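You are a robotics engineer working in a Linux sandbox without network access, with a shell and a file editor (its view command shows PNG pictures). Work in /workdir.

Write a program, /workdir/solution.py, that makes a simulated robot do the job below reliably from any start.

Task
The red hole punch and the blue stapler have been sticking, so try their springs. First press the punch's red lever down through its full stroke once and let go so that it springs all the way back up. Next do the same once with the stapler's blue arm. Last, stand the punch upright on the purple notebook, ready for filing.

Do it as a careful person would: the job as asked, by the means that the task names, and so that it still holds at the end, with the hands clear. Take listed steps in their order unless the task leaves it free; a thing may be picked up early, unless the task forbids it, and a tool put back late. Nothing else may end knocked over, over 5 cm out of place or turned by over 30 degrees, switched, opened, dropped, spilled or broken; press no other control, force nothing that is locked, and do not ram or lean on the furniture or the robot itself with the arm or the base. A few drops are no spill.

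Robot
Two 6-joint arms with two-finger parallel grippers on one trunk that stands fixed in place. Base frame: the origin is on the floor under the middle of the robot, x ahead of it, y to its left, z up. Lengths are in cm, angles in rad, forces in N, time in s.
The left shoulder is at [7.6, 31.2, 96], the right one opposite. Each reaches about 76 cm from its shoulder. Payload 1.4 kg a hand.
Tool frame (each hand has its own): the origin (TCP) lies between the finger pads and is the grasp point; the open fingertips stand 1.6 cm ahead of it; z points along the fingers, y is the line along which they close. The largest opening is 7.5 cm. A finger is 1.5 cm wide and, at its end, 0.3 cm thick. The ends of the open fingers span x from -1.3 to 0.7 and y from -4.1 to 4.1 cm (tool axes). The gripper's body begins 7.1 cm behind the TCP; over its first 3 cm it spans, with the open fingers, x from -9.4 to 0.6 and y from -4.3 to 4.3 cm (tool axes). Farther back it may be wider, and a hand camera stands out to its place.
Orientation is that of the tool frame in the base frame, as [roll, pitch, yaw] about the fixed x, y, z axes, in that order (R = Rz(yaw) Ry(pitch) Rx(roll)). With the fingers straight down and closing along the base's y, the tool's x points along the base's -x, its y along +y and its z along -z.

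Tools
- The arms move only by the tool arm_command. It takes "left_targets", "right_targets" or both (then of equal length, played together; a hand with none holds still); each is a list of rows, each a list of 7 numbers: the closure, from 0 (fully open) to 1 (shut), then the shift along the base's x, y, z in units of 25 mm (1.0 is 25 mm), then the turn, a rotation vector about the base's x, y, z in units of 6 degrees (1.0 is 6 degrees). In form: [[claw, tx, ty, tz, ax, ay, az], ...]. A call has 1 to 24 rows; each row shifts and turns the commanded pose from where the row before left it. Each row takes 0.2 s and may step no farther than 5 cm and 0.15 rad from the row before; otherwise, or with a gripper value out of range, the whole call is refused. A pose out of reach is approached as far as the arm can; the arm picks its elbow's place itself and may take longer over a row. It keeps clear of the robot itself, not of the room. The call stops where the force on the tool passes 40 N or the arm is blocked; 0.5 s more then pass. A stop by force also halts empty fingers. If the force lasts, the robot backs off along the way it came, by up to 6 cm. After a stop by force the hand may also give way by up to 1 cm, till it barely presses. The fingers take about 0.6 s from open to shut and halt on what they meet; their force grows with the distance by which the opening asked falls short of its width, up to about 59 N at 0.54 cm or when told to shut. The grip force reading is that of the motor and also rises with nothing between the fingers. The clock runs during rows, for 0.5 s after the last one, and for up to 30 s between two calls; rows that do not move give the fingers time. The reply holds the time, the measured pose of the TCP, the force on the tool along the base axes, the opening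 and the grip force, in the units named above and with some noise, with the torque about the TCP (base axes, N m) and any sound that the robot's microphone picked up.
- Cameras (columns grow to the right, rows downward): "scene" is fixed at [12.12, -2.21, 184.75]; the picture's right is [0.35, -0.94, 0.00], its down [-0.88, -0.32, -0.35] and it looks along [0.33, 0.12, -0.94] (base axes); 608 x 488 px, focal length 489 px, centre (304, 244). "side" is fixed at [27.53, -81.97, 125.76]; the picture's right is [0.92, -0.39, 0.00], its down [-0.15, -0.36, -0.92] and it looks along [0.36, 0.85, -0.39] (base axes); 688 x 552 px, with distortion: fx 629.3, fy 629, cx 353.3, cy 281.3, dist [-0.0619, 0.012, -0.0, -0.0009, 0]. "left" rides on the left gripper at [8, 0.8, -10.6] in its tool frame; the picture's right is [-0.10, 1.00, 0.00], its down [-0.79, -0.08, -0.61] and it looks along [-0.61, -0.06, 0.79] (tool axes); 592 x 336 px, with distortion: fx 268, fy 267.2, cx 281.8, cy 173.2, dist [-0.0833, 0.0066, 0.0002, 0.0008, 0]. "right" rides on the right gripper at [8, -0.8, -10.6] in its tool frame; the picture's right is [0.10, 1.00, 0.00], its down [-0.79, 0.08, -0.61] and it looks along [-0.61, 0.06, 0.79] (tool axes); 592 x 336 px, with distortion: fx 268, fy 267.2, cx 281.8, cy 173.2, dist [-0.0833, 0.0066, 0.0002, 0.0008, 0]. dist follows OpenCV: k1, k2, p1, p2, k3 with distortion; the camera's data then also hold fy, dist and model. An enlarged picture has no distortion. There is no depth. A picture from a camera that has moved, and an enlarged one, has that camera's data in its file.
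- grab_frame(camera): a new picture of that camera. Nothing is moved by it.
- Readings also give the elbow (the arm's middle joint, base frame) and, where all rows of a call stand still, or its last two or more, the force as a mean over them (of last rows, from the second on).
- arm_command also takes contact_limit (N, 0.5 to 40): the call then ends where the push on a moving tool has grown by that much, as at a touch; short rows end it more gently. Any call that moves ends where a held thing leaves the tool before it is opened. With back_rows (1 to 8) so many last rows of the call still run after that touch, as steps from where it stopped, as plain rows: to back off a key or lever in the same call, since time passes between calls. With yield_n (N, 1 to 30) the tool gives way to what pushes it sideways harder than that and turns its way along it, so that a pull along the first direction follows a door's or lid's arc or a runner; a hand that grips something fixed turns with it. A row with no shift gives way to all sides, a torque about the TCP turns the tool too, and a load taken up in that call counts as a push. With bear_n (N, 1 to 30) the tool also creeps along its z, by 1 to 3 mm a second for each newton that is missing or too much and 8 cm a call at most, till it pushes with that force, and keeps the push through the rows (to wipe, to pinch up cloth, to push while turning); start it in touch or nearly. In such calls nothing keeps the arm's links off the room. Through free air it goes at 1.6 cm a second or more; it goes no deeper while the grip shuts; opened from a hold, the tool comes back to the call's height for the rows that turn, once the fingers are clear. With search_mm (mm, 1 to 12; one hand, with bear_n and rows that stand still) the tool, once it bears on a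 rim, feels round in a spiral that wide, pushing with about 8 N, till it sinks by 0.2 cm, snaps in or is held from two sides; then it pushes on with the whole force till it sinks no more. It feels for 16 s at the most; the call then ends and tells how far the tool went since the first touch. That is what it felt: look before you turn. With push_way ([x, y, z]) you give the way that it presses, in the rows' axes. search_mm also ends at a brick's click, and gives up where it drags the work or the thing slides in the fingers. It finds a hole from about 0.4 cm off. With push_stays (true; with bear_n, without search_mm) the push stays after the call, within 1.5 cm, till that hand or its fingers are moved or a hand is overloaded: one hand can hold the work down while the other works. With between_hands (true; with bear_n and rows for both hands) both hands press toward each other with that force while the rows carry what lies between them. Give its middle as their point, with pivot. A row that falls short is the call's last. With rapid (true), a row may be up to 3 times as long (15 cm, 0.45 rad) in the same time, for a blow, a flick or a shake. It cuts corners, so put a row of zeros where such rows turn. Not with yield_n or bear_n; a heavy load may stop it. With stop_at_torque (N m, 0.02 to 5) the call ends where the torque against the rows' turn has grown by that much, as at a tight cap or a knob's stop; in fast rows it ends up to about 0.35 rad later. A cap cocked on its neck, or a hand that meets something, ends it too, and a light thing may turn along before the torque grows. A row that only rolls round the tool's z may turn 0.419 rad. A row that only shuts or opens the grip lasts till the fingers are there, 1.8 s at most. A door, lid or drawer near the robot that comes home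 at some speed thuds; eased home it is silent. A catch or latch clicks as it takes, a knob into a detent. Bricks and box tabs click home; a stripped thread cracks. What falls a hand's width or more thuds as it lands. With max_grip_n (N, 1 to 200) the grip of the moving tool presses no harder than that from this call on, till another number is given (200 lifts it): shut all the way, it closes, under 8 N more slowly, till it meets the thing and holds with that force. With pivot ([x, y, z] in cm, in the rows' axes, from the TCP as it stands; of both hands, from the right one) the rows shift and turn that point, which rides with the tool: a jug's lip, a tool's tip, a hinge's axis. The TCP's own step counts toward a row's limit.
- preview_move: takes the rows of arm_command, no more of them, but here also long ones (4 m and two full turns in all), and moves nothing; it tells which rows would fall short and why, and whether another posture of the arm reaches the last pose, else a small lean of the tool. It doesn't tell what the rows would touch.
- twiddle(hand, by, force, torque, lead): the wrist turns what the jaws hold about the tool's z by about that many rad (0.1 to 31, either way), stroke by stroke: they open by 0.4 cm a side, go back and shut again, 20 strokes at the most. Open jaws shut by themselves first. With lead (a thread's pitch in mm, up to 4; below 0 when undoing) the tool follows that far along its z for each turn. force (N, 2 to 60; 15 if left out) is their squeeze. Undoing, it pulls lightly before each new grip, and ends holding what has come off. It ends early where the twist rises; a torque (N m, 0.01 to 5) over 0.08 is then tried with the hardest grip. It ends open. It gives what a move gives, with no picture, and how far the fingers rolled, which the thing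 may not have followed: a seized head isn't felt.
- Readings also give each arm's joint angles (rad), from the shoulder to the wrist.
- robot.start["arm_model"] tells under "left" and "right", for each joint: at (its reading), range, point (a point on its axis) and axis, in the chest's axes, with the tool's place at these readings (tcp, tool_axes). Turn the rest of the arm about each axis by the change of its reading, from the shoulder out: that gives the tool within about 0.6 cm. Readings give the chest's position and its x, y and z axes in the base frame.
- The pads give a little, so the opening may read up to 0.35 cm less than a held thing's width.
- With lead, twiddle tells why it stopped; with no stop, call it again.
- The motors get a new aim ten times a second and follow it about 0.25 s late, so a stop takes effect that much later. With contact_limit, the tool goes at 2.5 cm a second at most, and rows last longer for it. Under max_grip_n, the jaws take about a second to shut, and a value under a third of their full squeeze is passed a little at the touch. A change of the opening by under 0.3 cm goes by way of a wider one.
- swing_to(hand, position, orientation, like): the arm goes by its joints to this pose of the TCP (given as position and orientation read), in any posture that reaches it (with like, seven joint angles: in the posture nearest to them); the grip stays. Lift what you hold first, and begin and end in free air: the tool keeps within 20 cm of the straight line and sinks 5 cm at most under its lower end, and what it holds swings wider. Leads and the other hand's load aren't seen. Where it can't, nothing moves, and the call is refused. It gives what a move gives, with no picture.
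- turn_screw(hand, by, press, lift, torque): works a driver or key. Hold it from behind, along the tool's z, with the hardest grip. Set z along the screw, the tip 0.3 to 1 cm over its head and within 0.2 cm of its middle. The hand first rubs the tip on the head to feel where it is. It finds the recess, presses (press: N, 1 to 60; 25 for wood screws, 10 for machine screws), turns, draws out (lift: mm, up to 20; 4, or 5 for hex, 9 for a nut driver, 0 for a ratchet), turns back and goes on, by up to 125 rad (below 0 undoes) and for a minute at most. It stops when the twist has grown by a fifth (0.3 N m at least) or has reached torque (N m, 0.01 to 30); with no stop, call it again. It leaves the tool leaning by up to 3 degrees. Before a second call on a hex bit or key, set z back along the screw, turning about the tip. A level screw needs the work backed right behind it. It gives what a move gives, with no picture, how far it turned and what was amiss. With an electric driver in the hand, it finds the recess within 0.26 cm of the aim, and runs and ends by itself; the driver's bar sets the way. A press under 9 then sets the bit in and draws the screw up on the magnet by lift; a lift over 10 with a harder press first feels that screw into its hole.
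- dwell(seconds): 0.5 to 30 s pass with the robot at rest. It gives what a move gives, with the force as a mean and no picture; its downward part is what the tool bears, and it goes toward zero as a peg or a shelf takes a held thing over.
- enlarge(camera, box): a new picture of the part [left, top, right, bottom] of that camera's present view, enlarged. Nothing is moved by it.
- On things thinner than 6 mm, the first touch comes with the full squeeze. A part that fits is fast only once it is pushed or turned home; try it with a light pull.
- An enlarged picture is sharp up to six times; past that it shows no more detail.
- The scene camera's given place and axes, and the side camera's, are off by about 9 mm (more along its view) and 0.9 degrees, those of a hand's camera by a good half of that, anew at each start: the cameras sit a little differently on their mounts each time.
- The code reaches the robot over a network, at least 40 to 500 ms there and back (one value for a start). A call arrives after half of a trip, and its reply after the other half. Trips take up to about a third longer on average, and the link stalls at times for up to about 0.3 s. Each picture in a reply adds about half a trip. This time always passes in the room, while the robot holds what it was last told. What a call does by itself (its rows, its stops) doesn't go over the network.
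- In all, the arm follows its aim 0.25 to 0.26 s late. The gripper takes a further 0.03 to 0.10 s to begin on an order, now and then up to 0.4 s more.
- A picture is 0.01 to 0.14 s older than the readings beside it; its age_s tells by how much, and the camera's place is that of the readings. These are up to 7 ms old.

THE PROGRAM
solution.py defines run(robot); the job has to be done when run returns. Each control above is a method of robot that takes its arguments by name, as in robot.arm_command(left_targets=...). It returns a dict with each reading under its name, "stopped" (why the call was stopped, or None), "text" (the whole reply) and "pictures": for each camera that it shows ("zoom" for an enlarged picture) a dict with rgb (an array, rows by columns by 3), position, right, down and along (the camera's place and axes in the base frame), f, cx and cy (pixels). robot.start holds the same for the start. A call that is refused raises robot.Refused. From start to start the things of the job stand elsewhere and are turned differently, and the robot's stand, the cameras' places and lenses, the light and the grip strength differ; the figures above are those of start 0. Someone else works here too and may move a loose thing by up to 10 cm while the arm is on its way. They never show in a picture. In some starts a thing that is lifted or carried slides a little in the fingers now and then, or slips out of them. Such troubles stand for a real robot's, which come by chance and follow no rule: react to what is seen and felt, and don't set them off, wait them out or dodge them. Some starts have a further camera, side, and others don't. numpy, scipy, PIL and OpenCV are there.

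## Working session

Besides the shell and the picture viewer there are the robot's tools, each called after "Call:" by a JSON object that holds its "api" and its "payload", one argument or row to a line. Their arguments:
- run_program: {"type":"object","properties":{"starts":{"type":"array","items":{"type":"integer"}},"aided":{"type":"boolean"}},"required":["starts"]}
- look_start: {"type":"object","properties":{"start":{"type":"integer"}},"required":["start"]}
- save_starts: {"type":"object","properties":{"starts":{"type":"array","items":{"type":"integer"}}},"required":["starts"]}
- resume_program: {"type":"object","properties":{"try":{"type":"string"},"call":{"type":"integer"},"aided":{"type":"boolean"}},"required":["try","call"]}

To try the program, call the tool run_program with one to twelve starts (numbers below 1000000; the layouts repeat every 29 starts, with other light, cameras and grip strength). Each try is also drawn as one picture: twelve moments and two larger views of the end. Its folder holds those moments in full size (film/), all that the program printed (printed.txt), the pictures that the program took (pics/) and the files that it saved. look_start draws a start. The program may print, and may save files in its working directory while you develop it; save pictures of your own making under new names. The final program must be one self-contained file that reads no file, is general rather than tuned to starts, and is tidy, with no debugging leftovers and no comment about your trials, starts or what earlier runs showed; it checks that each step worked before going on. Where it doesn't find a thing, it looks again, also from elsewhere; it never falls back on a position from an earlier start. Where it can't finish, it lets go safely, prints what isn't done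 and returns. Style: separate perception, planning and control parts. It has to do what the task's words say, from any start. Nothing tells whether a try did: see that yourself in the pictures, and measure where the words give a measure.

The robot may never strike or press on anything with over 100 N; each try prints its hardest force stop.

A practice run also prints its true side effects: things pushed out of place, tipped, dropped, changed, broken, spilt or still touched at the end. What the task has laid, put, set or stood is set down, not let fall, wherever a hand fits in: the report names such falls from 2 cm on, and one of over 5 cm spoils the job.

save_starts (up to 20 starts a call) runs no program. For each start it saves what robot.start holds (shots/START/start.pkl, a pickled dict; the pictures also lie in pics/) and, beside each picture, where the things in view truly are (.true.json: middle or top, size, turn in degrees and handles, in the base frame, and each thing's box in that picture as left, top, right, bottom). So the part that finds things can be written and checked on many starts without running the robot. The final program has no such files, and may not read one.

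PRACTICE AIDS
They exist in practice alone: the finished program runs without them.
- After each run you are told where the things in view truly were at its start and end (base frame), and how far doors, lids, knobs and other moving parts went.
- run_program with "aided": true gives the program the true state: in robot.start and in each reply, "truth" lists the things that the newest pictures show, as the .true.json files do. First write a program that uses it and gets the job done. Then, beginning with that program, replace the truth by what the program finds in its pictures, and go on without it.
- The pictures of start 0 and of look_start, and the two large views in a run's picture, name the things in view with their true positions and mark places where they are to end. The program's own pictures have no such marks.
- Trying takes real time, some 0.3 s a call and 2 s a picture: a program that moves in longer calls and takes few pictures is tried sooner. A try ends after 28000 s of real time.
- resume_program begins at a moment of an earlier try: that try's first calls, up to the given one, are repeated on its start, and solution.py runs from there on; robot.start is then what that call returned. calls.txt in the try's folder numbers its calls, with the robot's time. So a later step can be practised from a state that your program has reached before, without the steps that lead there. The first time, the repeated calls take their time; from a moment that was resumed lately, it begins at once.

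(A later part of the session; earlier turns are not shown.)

```bash
cd /workdir; cat src/d_control.py src/e_task.py
```

```text
# ============================================================================ control

ROW_SHIFT, ROW_TURN, MOST_ROWS = 2.5, 6 * DEG, 24
SAFE_HEIGHT = TOP_HEIGHT + 18
HELD_WIDTHS = (0.3, 1.6)
BLOCKED_FORCE = 28.0
FULL_SQUEEZE, WEDGE_SQUEEZE = 200, 15


def after_rows(start, rows):
    """Where these rows of arm_command lead from a pose."""
    rotation = start[:3, :3]
    for row in rows:
        rotation = turn_by(row[4:] * ROW_TURN) @ rotation
    return pose(rotation, start[:3, 3] + rows[:, 1:4].sum(0) * ROW_SHIFT)


class Rig:
    """The robot and its newest readings."""

    def __init__(self, robot):
        self.robot, self.readings = robot, dict(robot.start)

    def call(self, control, **arguments):
        try:
            reply = getattr(self.robot, control)(**arguments)
        except self.robot.Refused as refusal:
            raise Setback(f"{control} was refused: {refusal}") from None
        self.readings.update(reply)
        for side in SIDES:
            if f"{side}_mean force" in reply:
                self.readings[f"{side}_wrist_force"] = reply[f"{side}_mean force"]
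        return reply

    def picture(self, camera):
        return self.call("grab_frame", camera=camera)["pictures"][camera]

    def enlarged(self, camera, view, point, radius):
        """A closer picture of what lies round a point of this view."""
        size = np.array(view.hidden.shape[::-1])
        half = radius * view.pixels_per_cm(point)
        middle = np.clip(view.project(point), half, size - half)
        box = np.r_[middle - half, middle + half].round().astype(int).tolist()
        return self.call("enlarge", camera=camera, box=box)["pictures"]["zoom"]


class Arm:
    """One arm with its gripper and camera. Its joints are soft, so moves go by the readings."""

    def __init__(self, rig, side):
        self.rig, self.side = rig, side
        self.kinematics = Kinematics(rig.readings, side)
        self.command = self.pose
        self.closure = 0.0
        self.skew = np.zeros(3)
        self.mount = np.zeros(3)
        self.open_views = [View(rig.readings["pictures"][side], self.pose, FULL_OPENING)]
        self.parked = False

    def reading(self, name):
        return np.array(self.rig.readings[f"{self.side}_{name}"])

    @property
    def pose(self):
        return pose(Rotation.from_euler("xyz", self.reading("orientation")).as_matrix(), self.reading("position"))

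    @property
    def tip(self):
        return apply(self.pose, FINGERTIP)

    @property
    def opening(self):
        return float(self.reading("gripper_width"))

    @property
    def force(self):
        return self.reading("wrist_force")

    @property
    def holds(self):
        return self.closure == 1 and HELD_WIDTHS[0] < self.opening < HELD_WIDTHS[1]

    def look(self):
        """A view from the hand's camera; open fingers in it also tell how the camera is mounted."""
        picture = self.rig.picture(self.side)
        if self.opening > FULL_OPENING - 0.1:
            self.open_views.append(View(picture, self.pose, FULL_OPENING))
            mount = mount_shift(self.open_views)
            self.mount = self.mount if mount is None else mount
        return View(picture, self.pose, self.opening, self.mount)

    def rows(self, shift, rotation=np.zeros(3), pace=3.0):
        count = int(np.ceil(max(np.linalg.norm(shift) / pace, np.linalg.norm(rotation) / 0.14, 1)))
        return [[self.closure, *(shift / count / ROW_SHIFT), *(rotation / count / ROW_TURN)]] * count

    def play(self, rows, **options):
        """Play the rows, and tell whether all were played: an arm that stalls under little force leaves the rest.

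        A stall resets the command to where the hand then is, and a load drags the hand on down from there.
        """
        self.parked = False
        for targets in np.split(np.array(rows, float), range(len(rows) - MOST_ROWS, 0, -MOST_ROWS)[::-1]):
            expected = after_rows(self.pose, targets)
            stopped = self.rig.call("arm_command", **{f"{self.side}_targets": targets.tolist()}, **options)["stopped"]
            self.command = self.pose if stopped else after_rows(self.command, targets)
            if stopped and "blocked" in stopped and np.linalg.norm(self.force) < BLOCKED_FORCE:
                self.command = expected if self.holds else self.pose
                return False
            if stopped:
                raise Setback(f"the {self.side} arm stopped: {stopped}")
        return True

    def trace(self, stations, pace):
        return self.play([row for leg in zip(stations, stations[1:]) for row in self.rows(*gap(*leg), pace)])

    def steer(self, commands, pace=3.0):
        """Lead the command itself through these poses, whatever the readings are."""
        return self.trace([self.command, *commands], pace)

    def nudge(self, shift, pace=3.0):
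        """Shift the command, and rest long enough for a steady force reading."""
        self.play(self.rows(np.asarray(shift, float), pace=pace) + self.rows(np.zeros(3)) * 2)

    def corrected(self, goal):
        """The reading at which the hand truly has this pose."""
        return pose(turn_by(-self.skew) @ goal[:3, :3], goal[:3, 3])

    def follow(self, goals, pace=3.0):
        """Lead the hand from where it is through these poses."""
        return self.trace([self.pose, *map(self.corrected, goals)], pace)

    def move(self, goal, within=0.35, pace=3.0):
        """Go straight to a pose, and make up for what friction and sag leave over, as far as a load allows."""
        for _ in range(6):
            if not self.follow([goal], pace) and self.holds:
                return
            shift, rotation = gap(self.pose, self.corrected(goal))
            if np.linalg.norm(shift) < within and np.linalg.norm(rotation) < within / 8:
                return
            if np.linalg.norm(self.force) > BLOCKED_FORCE:
                break
        if np.linalg.norm(shift) > within + 1.0:
            raise Setback(f"the {self.side} hand did not get where it was sent")

    def swing(self, goal):
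        """Go by the joints to a pose in free air."""
        self.parked, self.skew = False, np.zeros(3)
        angles = self.kinematics.solve(goal[None])[0][0]
        stopped = self.rig.call("swing_to", hand=self.side, position=goal[:3, 3].tolist(),
                                orientation=Rotation.from_matrix(goal[:3, :3]).as_euler("xyz").tolist(),
                                like=np.insert(angles, 2, 0).tolist())["stopped"]
        self.command = self.pose if stopped else goal
        if stopped:
            raise Setback(f"the {self.side} arm stopped: {stopped}")

    def set_opening(self, opening, stages=1, squeeze=FULL_SQUEEZE):
        rows = []
        for self.closure in np.linspace(self.closure, 1 - opening / FULL_OPENING, stages + 1)[1:]:
            rows += self.rows(np.zeros(3))
        self.play(rows + self.rows(np.zeros(3)) * 2, max_grip_n=squeeze)

    def rise(self, height):
        """Go straight up to at least this height, however hard the hand was pressing."""
        for _ in range(4):
            missing = height - self.pose[2, 3]
            if missing > 0:
                self.nudge((missing + 1.5 + max(self.pose[2, 3] - self.command[2, 3], 0)) * Z)

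    def park(self, back=0.0):
        """Take the hand out of the way, and out of the scene camera's view of the top."""
        if not self.parked or back:
            self.rise(SAFE_HEIGHT - 3)
            place = np.array([22 - back, np.sign(self.kinematics.points[0, 1]) * (52 + back), TOP_HEIGHT + 20])
            self.swing(pose(pointing(self.kinematics.bearing(place), 75 * DEG), place))
            if self.closure:
                self.set_opening(FULL_OPENING)
            self.parked = True

    def touch(self, point):
        """Creep down till the fingertips are about to meet this point, keeping right above it."""
        for _ in range(14):
            miss = point - self.tip
            if miss[2] > -0.9:
                return
            aiming = np.linalg.norm(miss[:2]) > 0.2 - 0.2 * miss[2]
            self.nudge([*np.clip(0.7 * miss[:2], -0.8, 0.8), -0.2 if aiming else -0.8])
            if self.force[2] > 7:
                break
        raise Setback(f"the {self.side} hand met something on its way down")

    def bear_down(self, least, most):
        """Push down harder and harder till the fingertips stand still under the full force, yielding at each step."""
        rotation, force = self.pose[:3, :3], least
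        for _ in range(30):
            before = self.tip
            if not self.steer([self.kinematics.pushing(pose(rotation, before - rotation @ FINGERTIP), force)]):
                raise Setback(f"the {self.side} arm stalled in its push")
            yield
            sunk = before[2] - self.tip[2]
            if force >= most and sunk < 0.12:
                return
            force = min(force + (2.5 if sunk < 0.3 else 1.0), most)

    def lower(self):
        """Lower what the hand holds till something takes its weight, and ease the arm."""
        sinking, stalls = False, 0
        for _ in range(35):
            before = self.pose[2, 3]
            self.nudge(-0.8 * Z)
            stalls = stalls + 1 if before - self.pose[2, 3] < 0.3 else 0
            sinking |= before - self.pose[2, 3] > 0.55
            if stalls > 1 and sinking or stalls and self.command[2, 3] < self.pose[2, 3] - 0.5:
                break
        self.steer([shifted(self.pose, -0.3 * Z)], pace=1.0)

    def let_go(self, opening):
        """Open slowly, keep the fingers level with what they held, and draw them back off it."""
        rest, self.skew = shifted(self.pose, -0.3 * Z), np.zeros(3)
        self.set_opening(opening, stages=5)
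        with suppress(Setback):
            self.move(rest, within=0.45, pace=1.0)
        back = -rest[:3, 2]
        back[2] = max(back[2], 0.25)
        self.follow([shifted(rest, 4.5 * back), shifted(rest, STANDOFF * back + 2 * Z)], pace=1.5)


# ============================================================================ the job

ATTEMPTS = 6


def required(plan, failure):
    """The plan; a setback if there is none."""
    if plan is None:
        raise Setback(failure)
    return plan


class Job:
    """The steps of the job, each with its looks before and its checks after."""

    def __init__(self, robot):
        self.rig = Rig(robot)
        self.arms = {side: Arm(self.rig, side) for side in SIDES}
        self.fixed_cameras = [name for name in ("scene", "side") if name in robot.start["pictures"]]
        self.grasps = lever_grasps()
        self.offsets = []
        self.scene = None
        self.setbacks = 0
        self.dice = np.random.default_rng(0)

    # ---------------------------------------------------------------- looking

    def park(self, back=0.0):
        for arm in self.arms.values():
            arm.park(back)

    def viewpoints(self):
        """Views of the top, as (fixed camera or None, view), from one place after another."""
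        for back in (0.0, 8.0):
            self.park(back)
            for camera in self.fixed_cameras:
                yield camera, View(self.rig.picture(camera))
        for arm in self.arms.values():
            arm.swing(pose(pointing(0, 65 * DEG), (36, 0.6 * arm.kinematics.points[0, 1], TOP_HEIGHT + 22)))
            view = arm.look()
            arm.park()
            yield None, view

    def survey(self, focus):
        """Find the three things afresh, the one in focus from an enlarged picture."""
        found, overview = {}, None
        for camera, view in self.viewpoints():
            overview = view if camera == "scene" else overview
            for shape in (shape for shape in THINGS if shape not in found):
                clear = view.without(found[PUNCH]) if shape is NOTEBOOK and PUNCH in found else view
                rough = spot(clear, shape)
                if rough is None:
                    continue
                if camera and shape is focus:
                    clear = View(self.rig.enlarged(camera, view, rough.position + 3 * Z, 14))
                thing = locate(clear, rough)
                if thing.match > GOOD_MATCH:
                    found[shape] = thing
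            if len(found) == len(THINGS):
                self.scene = Scene(overview, list(found.values()))
                self.scene.offset = np.median(self.offsets, 0) if self.offsets else np.zeros(3)
                return self.scene
        raise GiveUp("cannot find the " + " or the ".join(shape.name for shape in THINGS if shape not in found))

    def sight(self, arm, thing, doubt=CLOSE_DOUBT):
        """The thing as the hand's camera shows it; a setback if it is not about where expected."""
        found = Outline(arm.look(), thing.shape, thing.position).fit(replace(thing, skew=arm.skew), doubt)
        if found.match < FAIR_MATCH:
            raise Setback(f"the {thing.shape.name} is not to be seen where it was")
        if (np.linalg.norm(found.position - thing.position) > 1.5 + doubt.place
                or abs(wrap(found.yaw - thing.yaw)) > 15 * DEG):
            raise Setback(f"the {thing.shape.name} has been moved")
        arm.skew = found.skew
        return found

    def first_sight(self, arm, shape):
        """The first close look at a thing, which also tells how far off the scene camera is."""
        found = self.sight(arm, self.scene[shape], FIRST_DOUBT)
        self.offsets.append((found.position - self.scene.things[shape].position) * (1, 1, 0))
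        return found

    @property
    def planner(self):
        """A planner for the present scene; the more setbacks a step has met, the more its choices vary."""
        kinematics = {side: arm.kinematics for side, arm in self.arms.items()}
        whim = partial(self.dice.uniform, 0, 1.5 * max(self.setbacks - 1, 0))
        return Planner(kinematics, self.grasps, self.scene, whim)

    # ---------------------------------------------------------------- pressing

    def lever_share(self, arm, thing):
        """How much of its stroke the lever is seen to be down."""
        outline, stroke = Outline(arm.look(), thing.shape, thing.position), thing.shape.stroke
        fits = [outline.fit(replace(thing, angle=angle, skew=arm.skew), CLOSE_DOUBT._replace(lever=stroke / 3))
                for angle in (0, stroke)]
        return min(fits, key=lambda fit: fit.cost).angle / stroke

    def stroke(self, arm, thing, bottom):
        """Push the lever to its stop. A push that may have got there is never given a second time."""
        shape, arrived = thing.shape, False
        try:
            for least, most in ((4, shape.press_force), (shape.press_force, shape.press_force + 6)):
                for _ in arm.bear_down(least, most):
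                    off = arm.tip - bottom
                    if off[2] < -1.3 or np.linalg.norm(off[:2]) > 2.2:
                        raise Setback(f"the fingers came off the {shape.name}")
                    arrived |= off[2] < 0.4 and arm.force[2] > 0.6 * shape.press_force
                if self.lever_share(arm, thing) > 0.75:
                    return
            raise Setback(f"the {shape.name} did not give way")
        except Setback:
            if not arrived:
                raise

    def press(self, shape):
        """Press a lever through its stroke once, and let go."""
        thing = self.survey(shape)[shape]
        press = self.planner.press(shape)
        if shape is PUNCH and (press is None or self.setbacks == ATTEMPTS // 2):
            self.carry(required(self.planner.transfer(nearer=True), "cannot get at the punch"))
            raise Setback("the punch had to be brought nearer")
        arm = self.arms[required(press, f"cannot reach the {shape.name}").side]
        arm.swing(lookout(thing, press.rotation))
        thing = self.first_sight(arm, shape)
        arm.set_opening(0)
        ready = press.hand(press.top(thing) + 3.5 * Z)
        arm.move(ready, within=1.2)
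        thing = self.sight(arm, thing)
        try:
            arm.touch(press.top(thing))
            if np.linalg.norm((press.top(self.sight(arm, thing)) - arm.tip)[:2]) > 1.3:
                raise Setback(f"the fingers are not on the right spot of the {shape.name}")
            self.stroke(arm, thing, press.bottom(thing))
        finally:
            with suppress(Setback):
                arm.steer([arm.corrected(shifted(ready, 1.5 * Z))], pace=2.0)
        with suppress(Setback):
            arm.move(lookout(thing, press.rotation), within=2.0)
            arm.set_opening(FULL_OPENING)
        if all(self.lever_share(arm, thing) > 0.5 for _ in range(3)):
            raise GiveUp(f"the {shape.name} does not spring back")

    # ---------------------------------------------------------------- moving the punch

    def approach(self, arm, grasp):
        """Bring the open fingers to just before the lever's edge, by sight."""
        arm.swing(self.scene[PUNCH].pose @ grasp.hover)
        punch = self.first_sight(arm, PUNCH)
        arm.set_opening(grasp.opening)
        for distance, within in ((STANDOFF, 0.8), (3.8, 0.4)):
            arm.move(punch.pose @ grasp.backed(distance), within)
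            punch = self.sight(arm, punch)
        return punch

    @staticmethod
    def check_hold(arm):
        if not arm.holds:
            raise Setback("the punch is not in the fingers")

    def pick_up(self, arm, grasp, place):
        """Pinch the lever and raise the punch off the top. A light pinch lets a wedged lever turn flat first."""
        entry, raised = place @ grasp.entry, place @ grasp.raised
        arm.move(entry, pace=1.2)
        arm.set_opening(0, *((1, WEDGE_SQUEEZE) if grasp.wedged else (3, FULL_SQUEEZE)))
        if arm.opening > HELD_WIDTHS[0]:
            arm.steer([shifted(arm.command, gap(entry, raised)[0] + LOAD_SAG * Z)], pace=1.0 if grasp.wedged else 1.5)
            arm.set_opening(0)
        self.check_hold(arm)

    def travel(self, arm, way):
        """Take the punch along these hand poses without a pause, for it could sag onto something in one."""
        for _ in range(3):
            nearest = np.argmin(np.linalg.norm((way - arm.pose)[:, :2, 3], axis=1))
            if nearest == len(way) - 1 or arm.follow(way[nearest:], pace=3.5):
                break
        self.check_hold(arm)
        if np.linalg.norm((way[-1] - arm.pose)[:2, 3]) > 5:
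            raise Setback(f"the {arm.side} hand did not get where it was sent")

    @staticmethod
    def measure_hold(arm, view, grasp):
        """The held punch in the hand's view, and the grasp as it now is."""
        load = find_held(view, arm.pose @ np.linalg.inv(grasp.held))
        if load.match > GOOD_MATCH:
            seen = view.pose @ np.linalg.inv(view.skewed(load.skew)) @ load.pose
            grasp = replace(grasp, held=np.linalg.inv(seen) @ arm.pose)
        return load, grasp

    def set_down(self, arm, grasp, goal):
        """From above the goal, see how the punch hangs and where the notebook is, and set the punch down."""
        carry_height = arm.pose[2, 3]
        for _ in range(3):
            view = arm.look()
            load, held = self.measure_hold(arm, view, grasp)
            expected = replace(self.scene[NOTEBOOK], skew=arm.skew)
            book = find_near(view.without(load), expected) if expected.covers(goal[:3, 3]) else None
            if book is None:
                break
            shift = book.position - expected.position
            if np.linalg.norm(shift[:2]) < 3.0:
                arm.skew, goal = book.skew, shifted(goal, shift)
                break
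            self.scene[NOTEBOOK] = replace(book, position=book.position - shift[2] * Z)
            goal = required(self.planner.best_place(arm.side, grasp)[1], "cannot reach the notebook")
            above = goal @ grasp.held
            arm.move(shifted(above, (carry_height - above[2, 3]) * Z), within=1.0, pace=2.0)
        arm.move(shifted(goal @ held.held, 5.0 * Z), within=1.0, pace=2.0)
        self.check_hold(arm)
        arm.lower()

    @staticmethod
    def lay_back(arm, grasp, place):
        """Undo a pick-up at this place: lower the punch as it hangs, and let a wedged lever turn askew again."""
        with suppress(Setback):
            arm.move(shifted(place @ grasp.raised, 3 * Z), within=1.0, pace=2.0)
        arm.lower()
        entry = place @ grasp.entry
        if grasp.wedged and np.linalg.norm(gap(arm.pose, entry)[0]) < 9:
            arm.set_opening(0, squeeze=WEDGE_SQUEEZE)
            arm.steer([arm.corrected(entry)], pace=1.0)
            arm.set_opening(grasp.opening, stages=5, squeeze=WEDGE_SQUEEZE)

    def carry(self, move):
        """Pinch the lever, lift the punch, take it along its way and set it down; after a setback, put it back."""
        arm, grasp = self.arms[move.side], move.grasp
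        place = self.approach(arm, grasp).pose
        way = np.array([place @ np.linalg.inv(self.scene[PUNCH].pose) @ move.way[0], *move.way[1:]])
        opening = grasp.opening
        try:
            self.pick_up(arm, grasp, place)
            arm.move(way[0], within=1.0, pace=2.0)
            self.travel(arm, way)
            if grasp.lays_askew(move.goal):
                self.lay_back(arm, grasp, shifted(move.goal, place[:3, 3] - self.scene[PUNCH].position))
            else:
                self.set_down(arm, grasp, move.goal)
                opening = RELEASE_OPENING
        except Setback:
            if arm.holds:
                with suppress(Setback):
                    self.travel(arm, way[::-1])
                self.lay_back(arm, grasp, place)
            raise
        finally:
            arm.let_go(opening)

    def shelved(self):
        """Whether the punch stands on the notebook."""
        scene = self.survey(PUNCH)
        return scene[NOTEBOOK].covers(scene[PUNCH].footprint(-0.6), margin=1.0).all()

    def shelve(self):
        """Bring the punch onto the notebook, in as many moves as its place and facing call for."""
        for _ in range(ATTEMPTS):
            if self.shelved():
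                return
            self.carry(required(self.planner.transfer(), "cannot get at the punch"))
        raise Setback("the punch is not on the notebook yet")

    def persist(self, step, *arguments):
        """Do a step, trying anew after each setback."""
        for self.setbacks in range(ATTEMPTS):
            try:
                return step(*arguments)
            except Setback as setback:
                if self.setbacks == ATTEMPTS - 1:
                    raise GiveUp(str(setback)) from None
                print(f"Trying again: {setback}")


def run(robot):
    job = Job(robot)
    steps = [("press the punch's lever", job.press, PUNCH), ("press the stapler's arm", job.press, STAPLER),
             ("stand the punch on the notebook", job.shelve)]
    for index, (_, *step) in enumerate(steps):
        try:
            job.persist(*step)
        except GiveUp as reason:
            with suppress(Setback):
                job.park()
            print(f"Not done ({reason}): " + "; ".join(name for name, *_ in steps[index:]))
            return
    print("Done.")
```

```bash
cd /workdir; cat src/b_perception.py; cat dev/t_swing.py; cat dev/dbg.py; cat dev/build.sh; ls dev runs | head -150
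```

```text
# ============================================================================ perception

TOP_HEIGHT = 80.0
WORK_AREA = np.array([[30.0, -70.0], [100.0, 70.0]])
GOOD_MATCH, FAIR_MATCH = 0.78, 0.6
CLUTTER_HEIGHT, BROAD_CLUTTER_HEIGHT = 10.5, 7.0

Doubt = namedtuple("Doubt", "place height yaw lever skew")
SURVEY_DOUBT = Doubt(4.0, 0.05, 15 * DEG, 1e-4, 1e-4)
FIRST_DOUBT = Doubt(3.0, 0.6, 5 * DEG, 1e-4, 3 * DEG)
CLOSE_DOUBT = Doubt(0.6, 0.4, 3 * DEG, 1e-4, 1.5 * DEG)
HELD_DOUBT = Doubt(1.0, 0.5, 10 * DEG, 1e-4, 6 * DEG)


class View:
    """A picture freed of distortion and colour cast, with its camera.

    For a hand camera, tool is the hand's pose as read, and shift corrects the camera's mount.
    """

    def __init__(self, picture, tool=None, opening=0.0, shift=(0, 0, 0)):
        focal = picture["f"]
        self.lens = np.array([[focal, 0, picture["cx"] - 0.5],
                              [0, picture.get("fy", focal), picture["cy"] - 0.5], [0, 0, 1]])
        rgb = np.asarray(picture["rgb"], np.float32) / 255
        if picture.get("dist") is not None:
            rgb = cv2.undistort(rgb, self.lens, np.asarray(picture["dist"], float))
        rgb = cv2.GaussianBlur(rgb, (0, 0), 1.0)
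        grey = rgb[np.ptp(rgb, axis=2) <= 0.3 * rgb.max(2)]
        if len(grey):
            tint = np.maximum(np.median(grey, 0), 1e-3)
            rgb *= tint.mean() / tint
        self.rgb = rgb
        self.hsv = cv2.cvtColor(rgb, cv2.COLOR_RGB2HSV)
        axes = np.column_stack([picture["right"], picture["down"], picture["along"]])
        self.pose = pose(Rotation.from_matrix(axes).as_matrix(), picture["position"])
        self.tool = tool
        self.hidden = np.ones(rgb.shape[:2], bool)
        self.hidden[2:-2, 2:-2] = False
        if tool is not None:
            self.pose = shifted(self.pose, tool[:3, :3] @ shift)
            own = [piece for side in (-1, 1) for piece in self.slices(finger_points(opening, side))]
            gripper = self.draw([apply(tool, piece) for piece in own + [RAIL]])
            self.hidden |= ndimage.binary_dilation(gripper, iterations=6)

    @staticmethod
    def slices(finger):
        """A finger's points as convex pieces, each between two neighbouring cross-sections."""
        levels = np.unique(finger[:, 2])
        return [finger[(finger[:, 2] >= low) & (finger[:, 2] <= high)] for low, high in zip(levels, levels[1:])]

    def without(self, thing):
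        """This view, with all that the thing covers counted as hidden."""
        corners = apply(thing.pose, np.vstack(thing.shape.coloured(0) + thing.shape.black))
        away = ndimage.distance_transform_edt(~self.draw([corners], self.skewed(thing.skew)))
        view = copy(self)
        view.hidden = self.hidden | (away < 2 + 0.6 * self.pixels_per_cm(thing.position))
        return view

    def skewed(self, skew):
        """The camera's pose if the hand is turned by skew from its reading."""
        if self.tool is None:
            return self.pose
        return turn_about(turn_by(skew), self.tool[:3, 3]) @ self.pose

    def project(self, points, camera=None):
        camera = self.pose if camera is None else camera
        local = (np.asarray(points, float) - camera[:3, 3]) @ camera[:3, :3]
        return local[..., :2] / np.maximum(local[..., 2:], 0.5) * np.diag(self.lens)[:2] + self.lens[:2, 2]

    def on_plane(self, pixels, height):
        """Where the rays through these pixels meet a level plane."""
        rays = np.column_stack([pixels, np.ones(len(pixels))]) @ np.linalg.inv(self.lens).T @ self.pose[:3, :3].T
        return self.pose[:3, 3] + rays * (height - self.pose[2, 3]) / np.minimum(rays[:, 2:], -1e-3)

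    def pixels_per_cm(self, point):
        return self.lens[0, 0] / max((point - self.pose[:3, 3]) @ self.pose[:3, 2], 5.0)

    def draw(self, pieces, camera=None):
        canvas = np.zeros(self.hidden.shape, np.uint8)
        for piece in pieces:
            corners = np.clip(self.project(piece, camera), -1e4, 1e4).round().astype(np.int32)
            cv2.fillConvexPoly(canvas, cv2.convexHull(corners), 1)
        return canvas > 0

    def blobs(self, shape):
        """Masks of the patches that have the shape's colour, the largest first; hidden parts join them."""
        hue, saturation, value = np.moveaxis(self.hsv, 2, 0)
        chroma = saturation * value
        mask = (np.abs(wrap((hue - shape.hue) * DEG)) < 22 * DEG) & (saturation > 0.22) & (chroma > 0.02)
        if mask.any():
            mask &= chroma > 0.3 * np.percentile(chroma[mask], 60)
        mask = ndimage.binary_opening(mask, np.ones((3, 3)))
        labels = ndimage.label(mask | ndimage.binary_erosion(self.hidden, iterations=2))[0] * mask
        sizes = np.bincount(labels.ravel())[1:]
        return [labels == k + 1 for k in np.argsort(-sizes)[:5] if sizes[k] > 40]


def border(mask, skip=None, most=None):
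    """Pixels along the border of a mask, without those under skip."""
    rings = cv2.findContours(mask.astype(np.uint8), cv2.RETR_LIST, cv2.CHAIN_APPROX_NONE)[0]
    points = np.vstack([np.zeros((0, 2), int)] + [ring[:, 0] for ring in rings if len(ring) > 20])
    if skip is not None:
        points = points[~skip[points[:, 1], points[:, 0]]]
    return points[::1 + len(points) // most if most else 1].astype(float)


def outside_by(points, corners):
    """How far each pixel lies outside the convex hull of the corners; negative inside."""
    hull = corners[cv2.convexHull(corners.astype(np.float32), returnPoints=False)[:, 0]]
    edges = np.roll(hull, -1, 0) - hull
    normals = edges[:, ::-1] * [1, -1] / (np.hypot(*edges.T)[:, None] + 1e-9)
    return (points @ normals.T - (hull * normals).sum(1)).max(1)


class Outline:
    """The borders of a thing's coloured and black parts in one view, to fit its shape to."""

    def __init__(self, view, shape, near):
        self.view, self.shape = view, shape
        self.scale = view.pixels_per_cm(near)
        centre = view.project(near)[::-1]
        blobs = [blob for blob in view.blobs(shape)
                 if np.hypot(*(np.argwhere(blob) - centre).T).min() < 14 * self.scale]
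        self.mask = np.zeros_like(view.hidden)
        for blob in blobs:
            if blob.sum() > 0.15 * blobs[0].sum():
                self.mask |= ndimage.binary_fill_holes(blob)
        if blobs and len(shape.coloured(0)) == 1:
            hull = cv2.convexHull(cv2.findNonZero(np.uint8(self.mask)))
            self.mask = cv2.fillConvexPoly(np.uint8(self.mask), hull, 1) > 0
        self.coloured = border(self.mask, view.hidden, 160)
        self.black = np.zeros((0, 2))
        if shape.black and blobs:
            away = ndimage.distance_transform_edt(~self.mask)
            value = view.hsv[..., 2]
            around = (away > 0) & (away < 5 * self.scale)
            dark = ndimage.binary_opening(value < 0.52 * np.percentile(value[around], 75), iterations=2)
            whole = ndimage.binary_propagation(away < 4, mask=dark | (away < 4))
            disc = cv2.getStructuringElement(cv2.MORPH_ELLIPSE, (2 * int(0.5 * self.scale) + 1,) * 2)
            whole = ndimage.binary_fill_holes(cv2.morphologyEx(np.uint8(whole), cv2.MORPH_CLOSE, disc))
            self.black = border(whole, view.hidden | (away < 6) | (away > 8 * self.scale), 120)

    def misses(self, values):
        """Distances in cm of the border points from the outline at these values."""
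        body, camera = pose(turn(Z, values[3]), values[:3]), self.view.skewed(values[5:])
        camera = np.linalg.inv(body) @ camera
        parts = ((self.coloured, self.shape.coloured(values[4]) + self.shape.chrome), (self.black, self.shape.black))
        return np.concatenate([np.min([outside_by(points, self.view.project(piece, camera)) for piece in pieces], 0)
                               for points, pieces in parts if len(points)]) / self.scale

    def fit(self, guess, spread):
        """The best pose near a guess that is this doubtful."""
        if len(self.coloured) < 25:
            return replace(guess, match=0.0, cost=np.inf)
        prior = np.r_[guess.position, guess.yaw, guess.angle, guess.skew]
        doubt = np.repeat(spread, (2, 1, 1, 1, 3))
        coloured = np.arange(len(self.coloured) + len(self.black)) < len(self.coloured)

        def residuals(steps, reach):
            misses = self.misses(prior + steps * doubt)
            softened = np.sign(misses) * np.sqrt(np.log1p((misses / reach) ** 2))
            weights = np.where(coloured, 1.0, 0.7 if reach < 1 else 0.0)
            return np.r_[softened * weights * min(reach, 0.5) * 5, steps]

        def settle(reaches, steps=np.zeros(8)):
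            for reach in reaches:
                result = least_squares(residuals, steps, args=(reach,), max_nfev=20, ftol=1e-4,
                                       jac=lambda at, r: slopes(residuals, at, 1e-3 / np.maximum(doubt, 0.1), r))
                steps = result.x
            return self.judged(prior + steps * doubt, result.cost)

        return min(map(settle, ((2.0, 0.4, 0.12), (2.0, 0.12), (0.4, 0.12))), key=lambda fit: fit.cost)

    def judged(self, values, cost):
        """The thing at these values, with how well it covers its colour in the picture."""
        found = Thing(self.shape, values[:3], wrap(values[3]), values[4], values[5:])
        drawn = self.view.draw([apply(found.pose, piece) for piece in self.shape.coloured(found.angle)],
                               self.view.skewed(found.skew))
        seen, drawn = self.mask & ~self.view.hidden, drawn & ~self.view.hidden
        match = (drawn & seen).sum() / max(seen.sum() + 0.5 * (drawn & ~seen).sum(), 1)
        return replace(found, match=match, cost=cost + 200 * (1 - match))


def slopes(function, at, deltas, *args):
    """Jacobian by forward differences."""
    here = function(at, *args)
    return np.column_stack([(function(at + step, *args) - here) / step.sum() for step in np.diag(deltas)])


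def spot(view, shape):
    """Rough pose of the patch that best suits the shape's colour and size, or None."""
    best, least = None, 1.0
    for blob in view.blobs(shape):
        ring = view.on_plane(border(blob), TOP_HEIGHT + 0.75 * shape.size[2])[:, :2]
        if not len(ring):
            continue
        middle, sides, angle = cv2.minAreaRect(ring.astype(np.float32))
        misfit = abs(np.log(max(sides[0] * sides[1], 1e-3) / (shape.size[0] * shape.size[1])))
        if misfit < least and (WORK_AREA[0] < middle).all() and (middle < WORK_AREA[1]).all():
            best, least = Thing(shape, np.array([*middle, TOP_HEIGHT]), angle * DEG), misfit
    return best


def locate(view, rough):
    """Pose of a thing standing on the top, trying each way that it may be facing."""
    outline = Outline(view, rough.shape, rough.position)
    doubt = SURVEY_DOUBT if view.tool is None else SURVEY_DOUBT._replace(skew=FIRST_DOUBT.skew)
    fits = [outline.fit(replace(rough, yaw=rough.yaw + k * np.pi / 2), doubt)
            for k in range(4 if rough.shape.lever else 2)]
    return min(fits, key=lambda fit: fit.cost)


def find_near(view, thing):
    """A thing that may have been moved by a hand's width since it was seen, or None."""
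    outline = Outline(view, thing.shape, thing.position)
    found = outline.fit(thing, FIRST_DOUBT._replace(place=2.0, height=1.2))
    if found.match < GOOD_MATCH:
        fits = [outline.fit(replace(thing, position=thing.position + shift), FIRST_DOUBT._replace(yaw=10 * DEG))
                for shift in grid((-7, 0, 7), (-7, 0, 7), [0])]
        fits = [fit for fit in fits if fit.match > 0.88 and np.linalg.norm(fit.skew - thing.skew) < 6 * DEG
                and np.linalg.norm(fit.position - thing.position) < 13]
        found = max([found, *fits], key=lambda fit: fit.match)
    return found if found.match > GOOD_MATCH else None


def find_held(view, expected):
    """The punch in the hand whose view this is, near the expected pose; its lean goes into the skew."""
    level = pose(turn(Z, yaw_of(expected)))
    skew = gap(expected, level)[1]
    position = apply(turn_about(turn_by(skew), view.tool[:3, 3]), expected[:3, 3])
    return Outline(view, PUNCH, position).fit(Thing(PUNCH, position, yaw_of(expected), skew=skew), HELD_DOUBT)


def mount_shift(views):
    """Correction of a hand camera's place, from where it sees the open fingertips.

    The views are from different places; what is dark in all of them is taken for fingers.
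    """
    view = views[-1]
    light = np.max([each.hsv[..., 2] / np.median(each.hsv[..., 2]) for each in views], 0)
    apexes = apply(view.tool, grid([0.7], (-3.85, 3.85), [1.55]))
    seen = []
    for u, v in view.project(apexes).astype(int):
        window = light[v - 28:v + 50, u - 28:u + 28]
        labels, count = ndimage.label(window < np.percentile(window, (8, 70)).mean())
        if not count:
            return None
        rows, columns = np.nonzero(labels == 1 + np.argmax(np.bincount(labels.ravel())[1:]))
        seen.append([u - 28 + columns[rows <= rows.min() + 2].mean(), v - 28.5 + rows.min()])
    result = least_squares(lambda shift: (view.project(apexes - view.tool[:3, :3] @ shift) - seen).ravel(), np.zeros(3))
    return result.x if np.abs(result.fun).max() < 2.0 and np.linalg.norm(result.x) < 2.2 else None


class Scene:
    """The things, and where the top is bare, from one view from above."""

    CELL = 0.4

    def __init__(self, view, things):
        self.things = {thing.shape: thing for thing in things}
        self.offset = np.zeros(3)
        punch = self.things[PUNCH]
        if self.things[NOTEBOOK].covers(punch.position):
            raised = view.on_plane(view.project([punch.position]), TOP_HEIGHT + NOTEBOOK.size[2])[0]
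            self.things[PUNCH] = replace(punch, position=raised)
        xs, ys = (np.arange(low, high, self.CELL) for low, high in WORK_AREA.T)
        cells = np.stack(np.meshgrid(xs, ys, [TOP_HEIGHT], indexing="ij"), -1)[:, :, 0]
        pixels = view.project(cells).astype(np.float32)

        def from_above(image):
            return cv2.remap(np.float32(image), pixels, None, cv2.INTER_LINEAR)

        pieces = [apply(thing.pose, piece) for thing in things
                  for piece in thing.shape.coloured(0) + thing.shape.black]
        known = ndimage.binary_dilation(from_above(view.draw(pieces)) > 0, iterations=3)
        seen = from_above(~view.hidden) > 0.99
        shade = np.log(from_above(view.rgb) + 0.01)
        slope = np.stack(np.gradient(shade, self.CELL, axis=(0, 1)))
        self.front = self.front_edge(slope[0], seen & ~known, cells, things)
        behind = cells[..., 0] - np.polyval(self.front, cells[..., 1])
        ring = ndimage.binary_dilation(known, iterations=8) & ~known & seen & (behind > 1)
        edges = np.linalg.norm(slope, axis=(0, 3))
        plain = (np.abs(shade - np.median(shade[ring], 0)).max(2) < 0.4) & (edges < 0.34) & seen
        labels, _ = ndimage.label(ndimage.binary_opening((plain | known) & (behind > 0.8), iterations=2))
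        bare = np.isin(labels, labels[known & (labels > 0)])
        labels, _ = ndimage.label(ndimage.binary_opening(~bare & (behind > 1.6)))
        clutter = (np.bincount(labels.ravel()) * self.CELL ** 2 > 6)[labels] & (labels > 0)
        broad = ndimage.maximum_filter(ndimage.minimum_filter(clutter, int(16 / self.CELL)), int(19 / self.CELL))
        self.clutter = [(height, ndimage.distance_transform_edt(~mask) * self.CELL) for height, mask in (
            (CLUTTER_HEIGHT, clutter & ~broad), (BROAD_CLUTTER_HEIGHT, clutter)) if mask.any()]

    @staticmethod
    def front_edge(slope, usable, cells, things):
        """The line x = a y + b of the top's front edge: the first long edge in front of the things."""
        contrast = np.where(usable, np.linalg.norm(slope, axis=2), np.nan)
        xs, ys = cells[:, 0, 0], cells[0, :, 1]
        places = np.array([thing.position for thing in things])
        columns = np.flatnonzero((ys > places[:, 1].min() - 10) & (ys < places[:, 1].max() + 10))
        lines = []
        for lean, row in product(np.linspace(-0.1, 0.1, 21), np.flatnonzero(xs < places[:, 0].min() - 1)):
            rows = np.clip(np.round(row + lean * (columns - columns.mean())).astype(int), 0, len(xs) - 1)
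            along = contrast[rows, columns]
            if np.isfinite(along).mean() > 0.3:
                lines.append((np.nanpercentile(along, 35), xs[row], lean))
        strong = [line for line in lines if line[0] > 0.11]
        if not strong:
            return np.array([0, places[:, 0].min() - 4])
        nearest = max(line[1] for line in strong)
        _, x, lean = max(line for line in strong if line[1] > nearest - 1.2)
        return np.array([lean, x - lean * ys[columns].mean()])

    def __getitem__(self, shape):
        thing = self.things[shape]
        return replace(thing, position=thing.position + self.offset)

    def __setitem__(self, shape, thing):
        self.things[shape] = replace(thing, position=thing.position - self.offset)

    def from_clutter(self, points):
        """Distance from whatever else stands on the top; broad things, such as trays, are taken to be lower."""
        cells = (((points - self.offset)[..., :2] - WORK_AREA[0]) / self.CELL).round().astype(int)
        distance = np.full(points.shape[:-1], np.inf)
        for height, level in self.clutter:
            rows, columns = np.moveaxis(np.clip(cells, 0, np.array(level.shape) - 1), -1, 0)
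            distance = np.minimum(distance, np.maximum(points[..., 2] - TOP_HEIGHT - height, level[rows, columns]))
        return distance

    def from_edge(self, points):
        """How far behind the top's front edge the points lie."""
        local = points - self.offset
        return local[..., 0] - np.polyval(self.front, local[..., 1])

"""clearance of the hand along joint-linear swings in earlier runs"""
import sys; sys.path.insert(0,'dev')
from t_case import *
def path(k,a,b,n=30): return np.array([k.links(a+(b-a)*s)[-1]@k.tool for s in np.linspace(0,1,n)])
for pat in sys.argv[1:]:
  for d in sorted(glob.glob(f'runs/{pat}*'),key=lambda s:int(s.split('start')[1])):
    run=d[5:]; D=pickle.load(open(d+'/dump.pkl','rb')); sv=[int(l.split()[1]) for l in open(d+'/log.txt') if l.startswith('SURVEY')]
    q={sd:np.delete(D['start'][sd+'_joint angles'],2) for sd in SIDES}; w={sd:7.5 for sd in SIDES}; out=[]; cache={}
    for n,c,sd,kw,r,st in D['moves']:
        q1=np.delete(r['joint angles'],2)
        if c=='swing_to':
            parking=kw['position'][0]<30
            j=[i for i,m in enumerate(sv) if m>n][:1] if parking else [i for i,m in enumerate(sv) if m<n][-1:]
            if j:
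                if j[0] not in cache: cache[j[0]]=case(run,j[0])
                K,S=cache[j[0]] if not (run=='031_start157' and n==66) else case(run,1); T=path(K[sd],q[sd],q1); P=Planner(K,GR,S,None); pts=apply(T,hand_points(round(w[sd],1)))
                cl=P.clearance(pts,THINGS); k=cl.argmin()
                out.append(f"#{n}{sd[0]}{'p' if parking else ''} {cl.min():.1f}@{k}"+(f' low{pts[k][:,2].min():.1f}' if cl.min()<2 else ''))
        q[sd]=q1; w[sd]=r['gripper_width']
    print(run,*out)


# ---- development hooks
import pickle, traceback
np.set_printoptions(precision=2, suppress=True, linewidth=220)
_D = {'n': 0, 'fits': [], 'truth': {}, 'scenes': [], 'start': None}
def log(*a):
    with open('log.txt', 'a') as f: print(*a, file=f)
_print = print
def print(*a, **k):
    _print(*a, **k)
    if 'file' not in k: _print('>>>', *a, file=open('log.txt', 'a'))
def _tr():
    T = _D['truth']; o = []
    if 'hole punch' in T: t = T['hole punch']; o.append(f"P{t['centre']} y{t['yaw']:.0f} t{t['tilt']}")
    if 'hole punch' in T and 'hole punch lever' in T and T['hole punch']['tilt']:
        l = T['hole punch lever']; v = np.array(l['centre']) - T['hole punch']['centre']; a = np.array(l['axis']); f = np.array([-a[1], a[0], 0])
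        o.append(f"(far_down {np.degrees(np.arctan2(v @ f, v[2]) - np.arctan2(-1.03, 3.9)):.0f} side {np.degrees(np.arcsin(a[2])):.0f})")
    for n in ('hole punch lever', 'stapler arm'):
        if n in T: o.append(str(T[n]['now']))
    return ' '.join(o)
_call = Rig.call
def call(self, control, **kw):
    _D['n'] += 1
    r = _call(self, control, **kw)
    _D['truth'].update({t['name']: t for t in r.get('truth', [])})
    if r.get('pictures'): _D['pic'] = list(r['pictures'].values())[0]
    if control in ('arm_command', 'swing_to'):
        sd = kw.get('hand') or ('left' if 'left_targets' in kw else 'right')
        d = np.sum(kw[sd + '_targets'], 0)[1:4] * 2.5 if control == 'arm_command' else 'swing'
        _D.setdefault('moves', []).append((_D['n'], control, sd, kw, {k[len(sd) + 1:]: v for k, v in r.items() if k.startswith(sd)}, r['stopped']))
        log(' ', _D['n'], sd[0], d, '->', np.array(r[sd + '_position']), 'F', np.array(r.get(sd + '_mean force', r[sd + '_wrist_force'])).round(1), 'w', r[sd + '_gripper_width'], f'sl{np.degrees(np.arcsin(-Rotation.from_euler("xyz", r[sd + "_orientation"]).as_matrix()[2, 2])):.0f}', _tr(), (r['stopped'] or '')[28:90])
    return r
Rig.call = call
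_vinit = View.__init__
def vinit(self, picture, tool=None, opening=0.0, shift=(0, 0, 0)):
    _vinit(self, picture, tool, opening, shift); self.args = (picture, tool, opening, np.array(shift))
View.__init__ = vinit
def _true(sh):
    T = _D['truth']
    try:
        if sh is PUNCH: t = T['hole punch']; return np.r_[t['centre'][:2], t['foot_top_z'][0]], t['yaw']
        if sh is STAPLER:
            t = T['stapler arm']; a = np.array(t['axis']); y = np.array([-a[1], a[0], 0]); return np.r_[(np.array(t['pivot']) - 5.9 * y)[:2], 80], np.degrees(np.arctan2(a[1], a[0]))
        t = T['notebook']; return np.r_[t['centre'][:2], 80], t['yaw']
    except KeyError: return None
_fit = Outline.fit
def fit(self, guess, spread):
    f = _fit(self, guess, spread)
    if self.view.tool is not None:
        t = _true(f.shape)
        log('FIT', _D['n'], f.shape.name, f.position, f'yaw {f.yaw/DEG:.1f} ang {f.angle/DEG:.1f} skew', f.skew / DEG, f'm {f.match:.2f} c {f.cost:.0f} mount', self.view.args[3], 'd', f.position - guess.position, *(('ERR', f.position - t[0], round(wrap(f.yaw - t[1] * DEG) / DEG, 1)) if t else ()))
        _D['fits'].append(dict(n=_D['n'], name=f.shape.name, guess=(guess.position, guess.yaw, guess.angle, guess.skew), spread=tuple(spread), found=(f.position, f.yaw, f.angle, f.skew), true=t, truth=dict(_D['truth'])))
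    return f
Outline.fit = fit
_look = Arm.look
def look(self):
    v = _look(self); _D.setdefault('views', {})[_D['n']] = v.args; return v
Arm.look = look
_survey = Job.survey
def survey(self, *a):
    s = _survey(self, *a)
    log('SURVEY', _D['n'], *[f'{sh.name} {s[sh].position} y{s[sh].yaw/DEG:.0f} m{s[sh].match:.2f};' for sh in s.things], 'off', s.offset, 'front', s.front)
    return s
Job.survey = survey
_sinit = Scene.__init__
def sinit(self, view, things):
    _sinit(self, view, things); _D['scenes'].append((view.args[0], [(t.shape.name, t.position, t.yaw) for t in things], dict(_D['truth'])))
Scene.__init__ = sinit
def gname(g):
    a = g.held[:3, 0] * np.sign(g.held[2, 1]); return f"d{np.degrees(np.arctan2(-a[1],-a[0])):.0f}/m{g.steepness/DEG:.0f}/{'u' if g.held[2,1]>0 else 'n'}{g.depth}"
_plan = required
def required(*a):
    t = _plan(*a)
    if isinstance(t, Transfer):
        g = t.goal; log('PLAN', t.side, gname(t.grasp), 'final' if g[2, 3] > 81 else 'aside', g[:3, 3], f'yaw {np.degrees(np.arctan2(g[1,0],g[0,0])):.0f} h {t.way[-1][2,3]-86.7:.1f}')
    elif isinstance(t, np.ndarray): log('PLAN new goal', t[:3, 3])
    else: log('PLAN', t.side, f'slope {np.degrees(np.arcsin(-t.rotation[2,2])):.0f} y_z {t.rotation[2,1]:.2f} x{t.button[0]:.0f}')
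    return t
_run = run
def run(robot):
    _D['truth'].update({t['name']: t for t in robot.start.get('truth', [])})
    _D['start'] = {k: v for k, v in robot.start.items()}
    try: _run(robot)
    except Exception as e: log(traceback.format_exc()); _print("CRASH", repr(e))
    finally: _D.pop('pic', None); pickle.dump(_D, open('dump.pkl', 'wb'))
#!/bin/sh
cd /workdir; cat src/*.py > dev/sol.py; cp dev/sol.py solution.py; for f in "$@"; do cat $f >> solution.py; done
dev:
build.sh
dbg.py
exp1.py
exp2.py
exp3.py
exp4.py
feas.py
fitgeo.py
fitgeo2.py
lg.sh
lib0.py
m.py
m1.png
m2.png
montage.py
mp.png
ms.png
only_survey.py
ov.py
refit.py
res.py
sol.py
src_v1
src_v2
src_v3
src_v4
src_v5
sub.py
sum.py
t1.py
t_block.py
t_block2.py
t_block3.py
t_book.py
t_case.py
t_depth.py
t_edge.py
t_final.py
t_hand.py
t_k.py
t_lean.py
t_map.py
t_mc.py
t_moved.py
t_perc.py
t_plan.py
t_pr.py
t_pr2.py
t_press.py
t_refit.py
t_room.py
t_route.py
t_stiff.py
t_swing.py
t_why.py
t_why2.py
t_why3.py
t_yaws.py
t_yaws2.py
tips.py
tips2.py
x1.py
x2.py
x3.py
x4.py
x5.py
x6.py
x7.py

runs:
002_start1
002_start9
003_start0
003_start13
003_start14
003_start3
003_start6
003_start8
004_start13
005_start13
006_start1
006_start2
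007_start2
007_start4
008_start0
008_start1
008_start10
008_start12
008_start13
008_start2
008_start3
008_start4
008_start5
008_start6
008_start7
008_start8
009_start13
010_start13
011_start13
011_start4
012_start12
013_start2
014_start2
015_start0
015_start1
015_start3
015_start5
015_start6
015_start7
016_start3
017_start3
018_start2
019_start1
020_start2
021_start2
022_start0
022_start1
022_start10
022_start12
022_start3
022_start7
023_start10
023_start2
024_start10
025_start33
025_start34
025_start35
025_start37
025_start38
025_start40
025_start42
025_start43
026_start61
026_start62
026_start63
026_start64
026_start66
026_start67
026_start69
026_start71
027_start100
027_start101
027_start87
027_start88
027_start89
027_start90
027_start91
027_start92
027_start94
```

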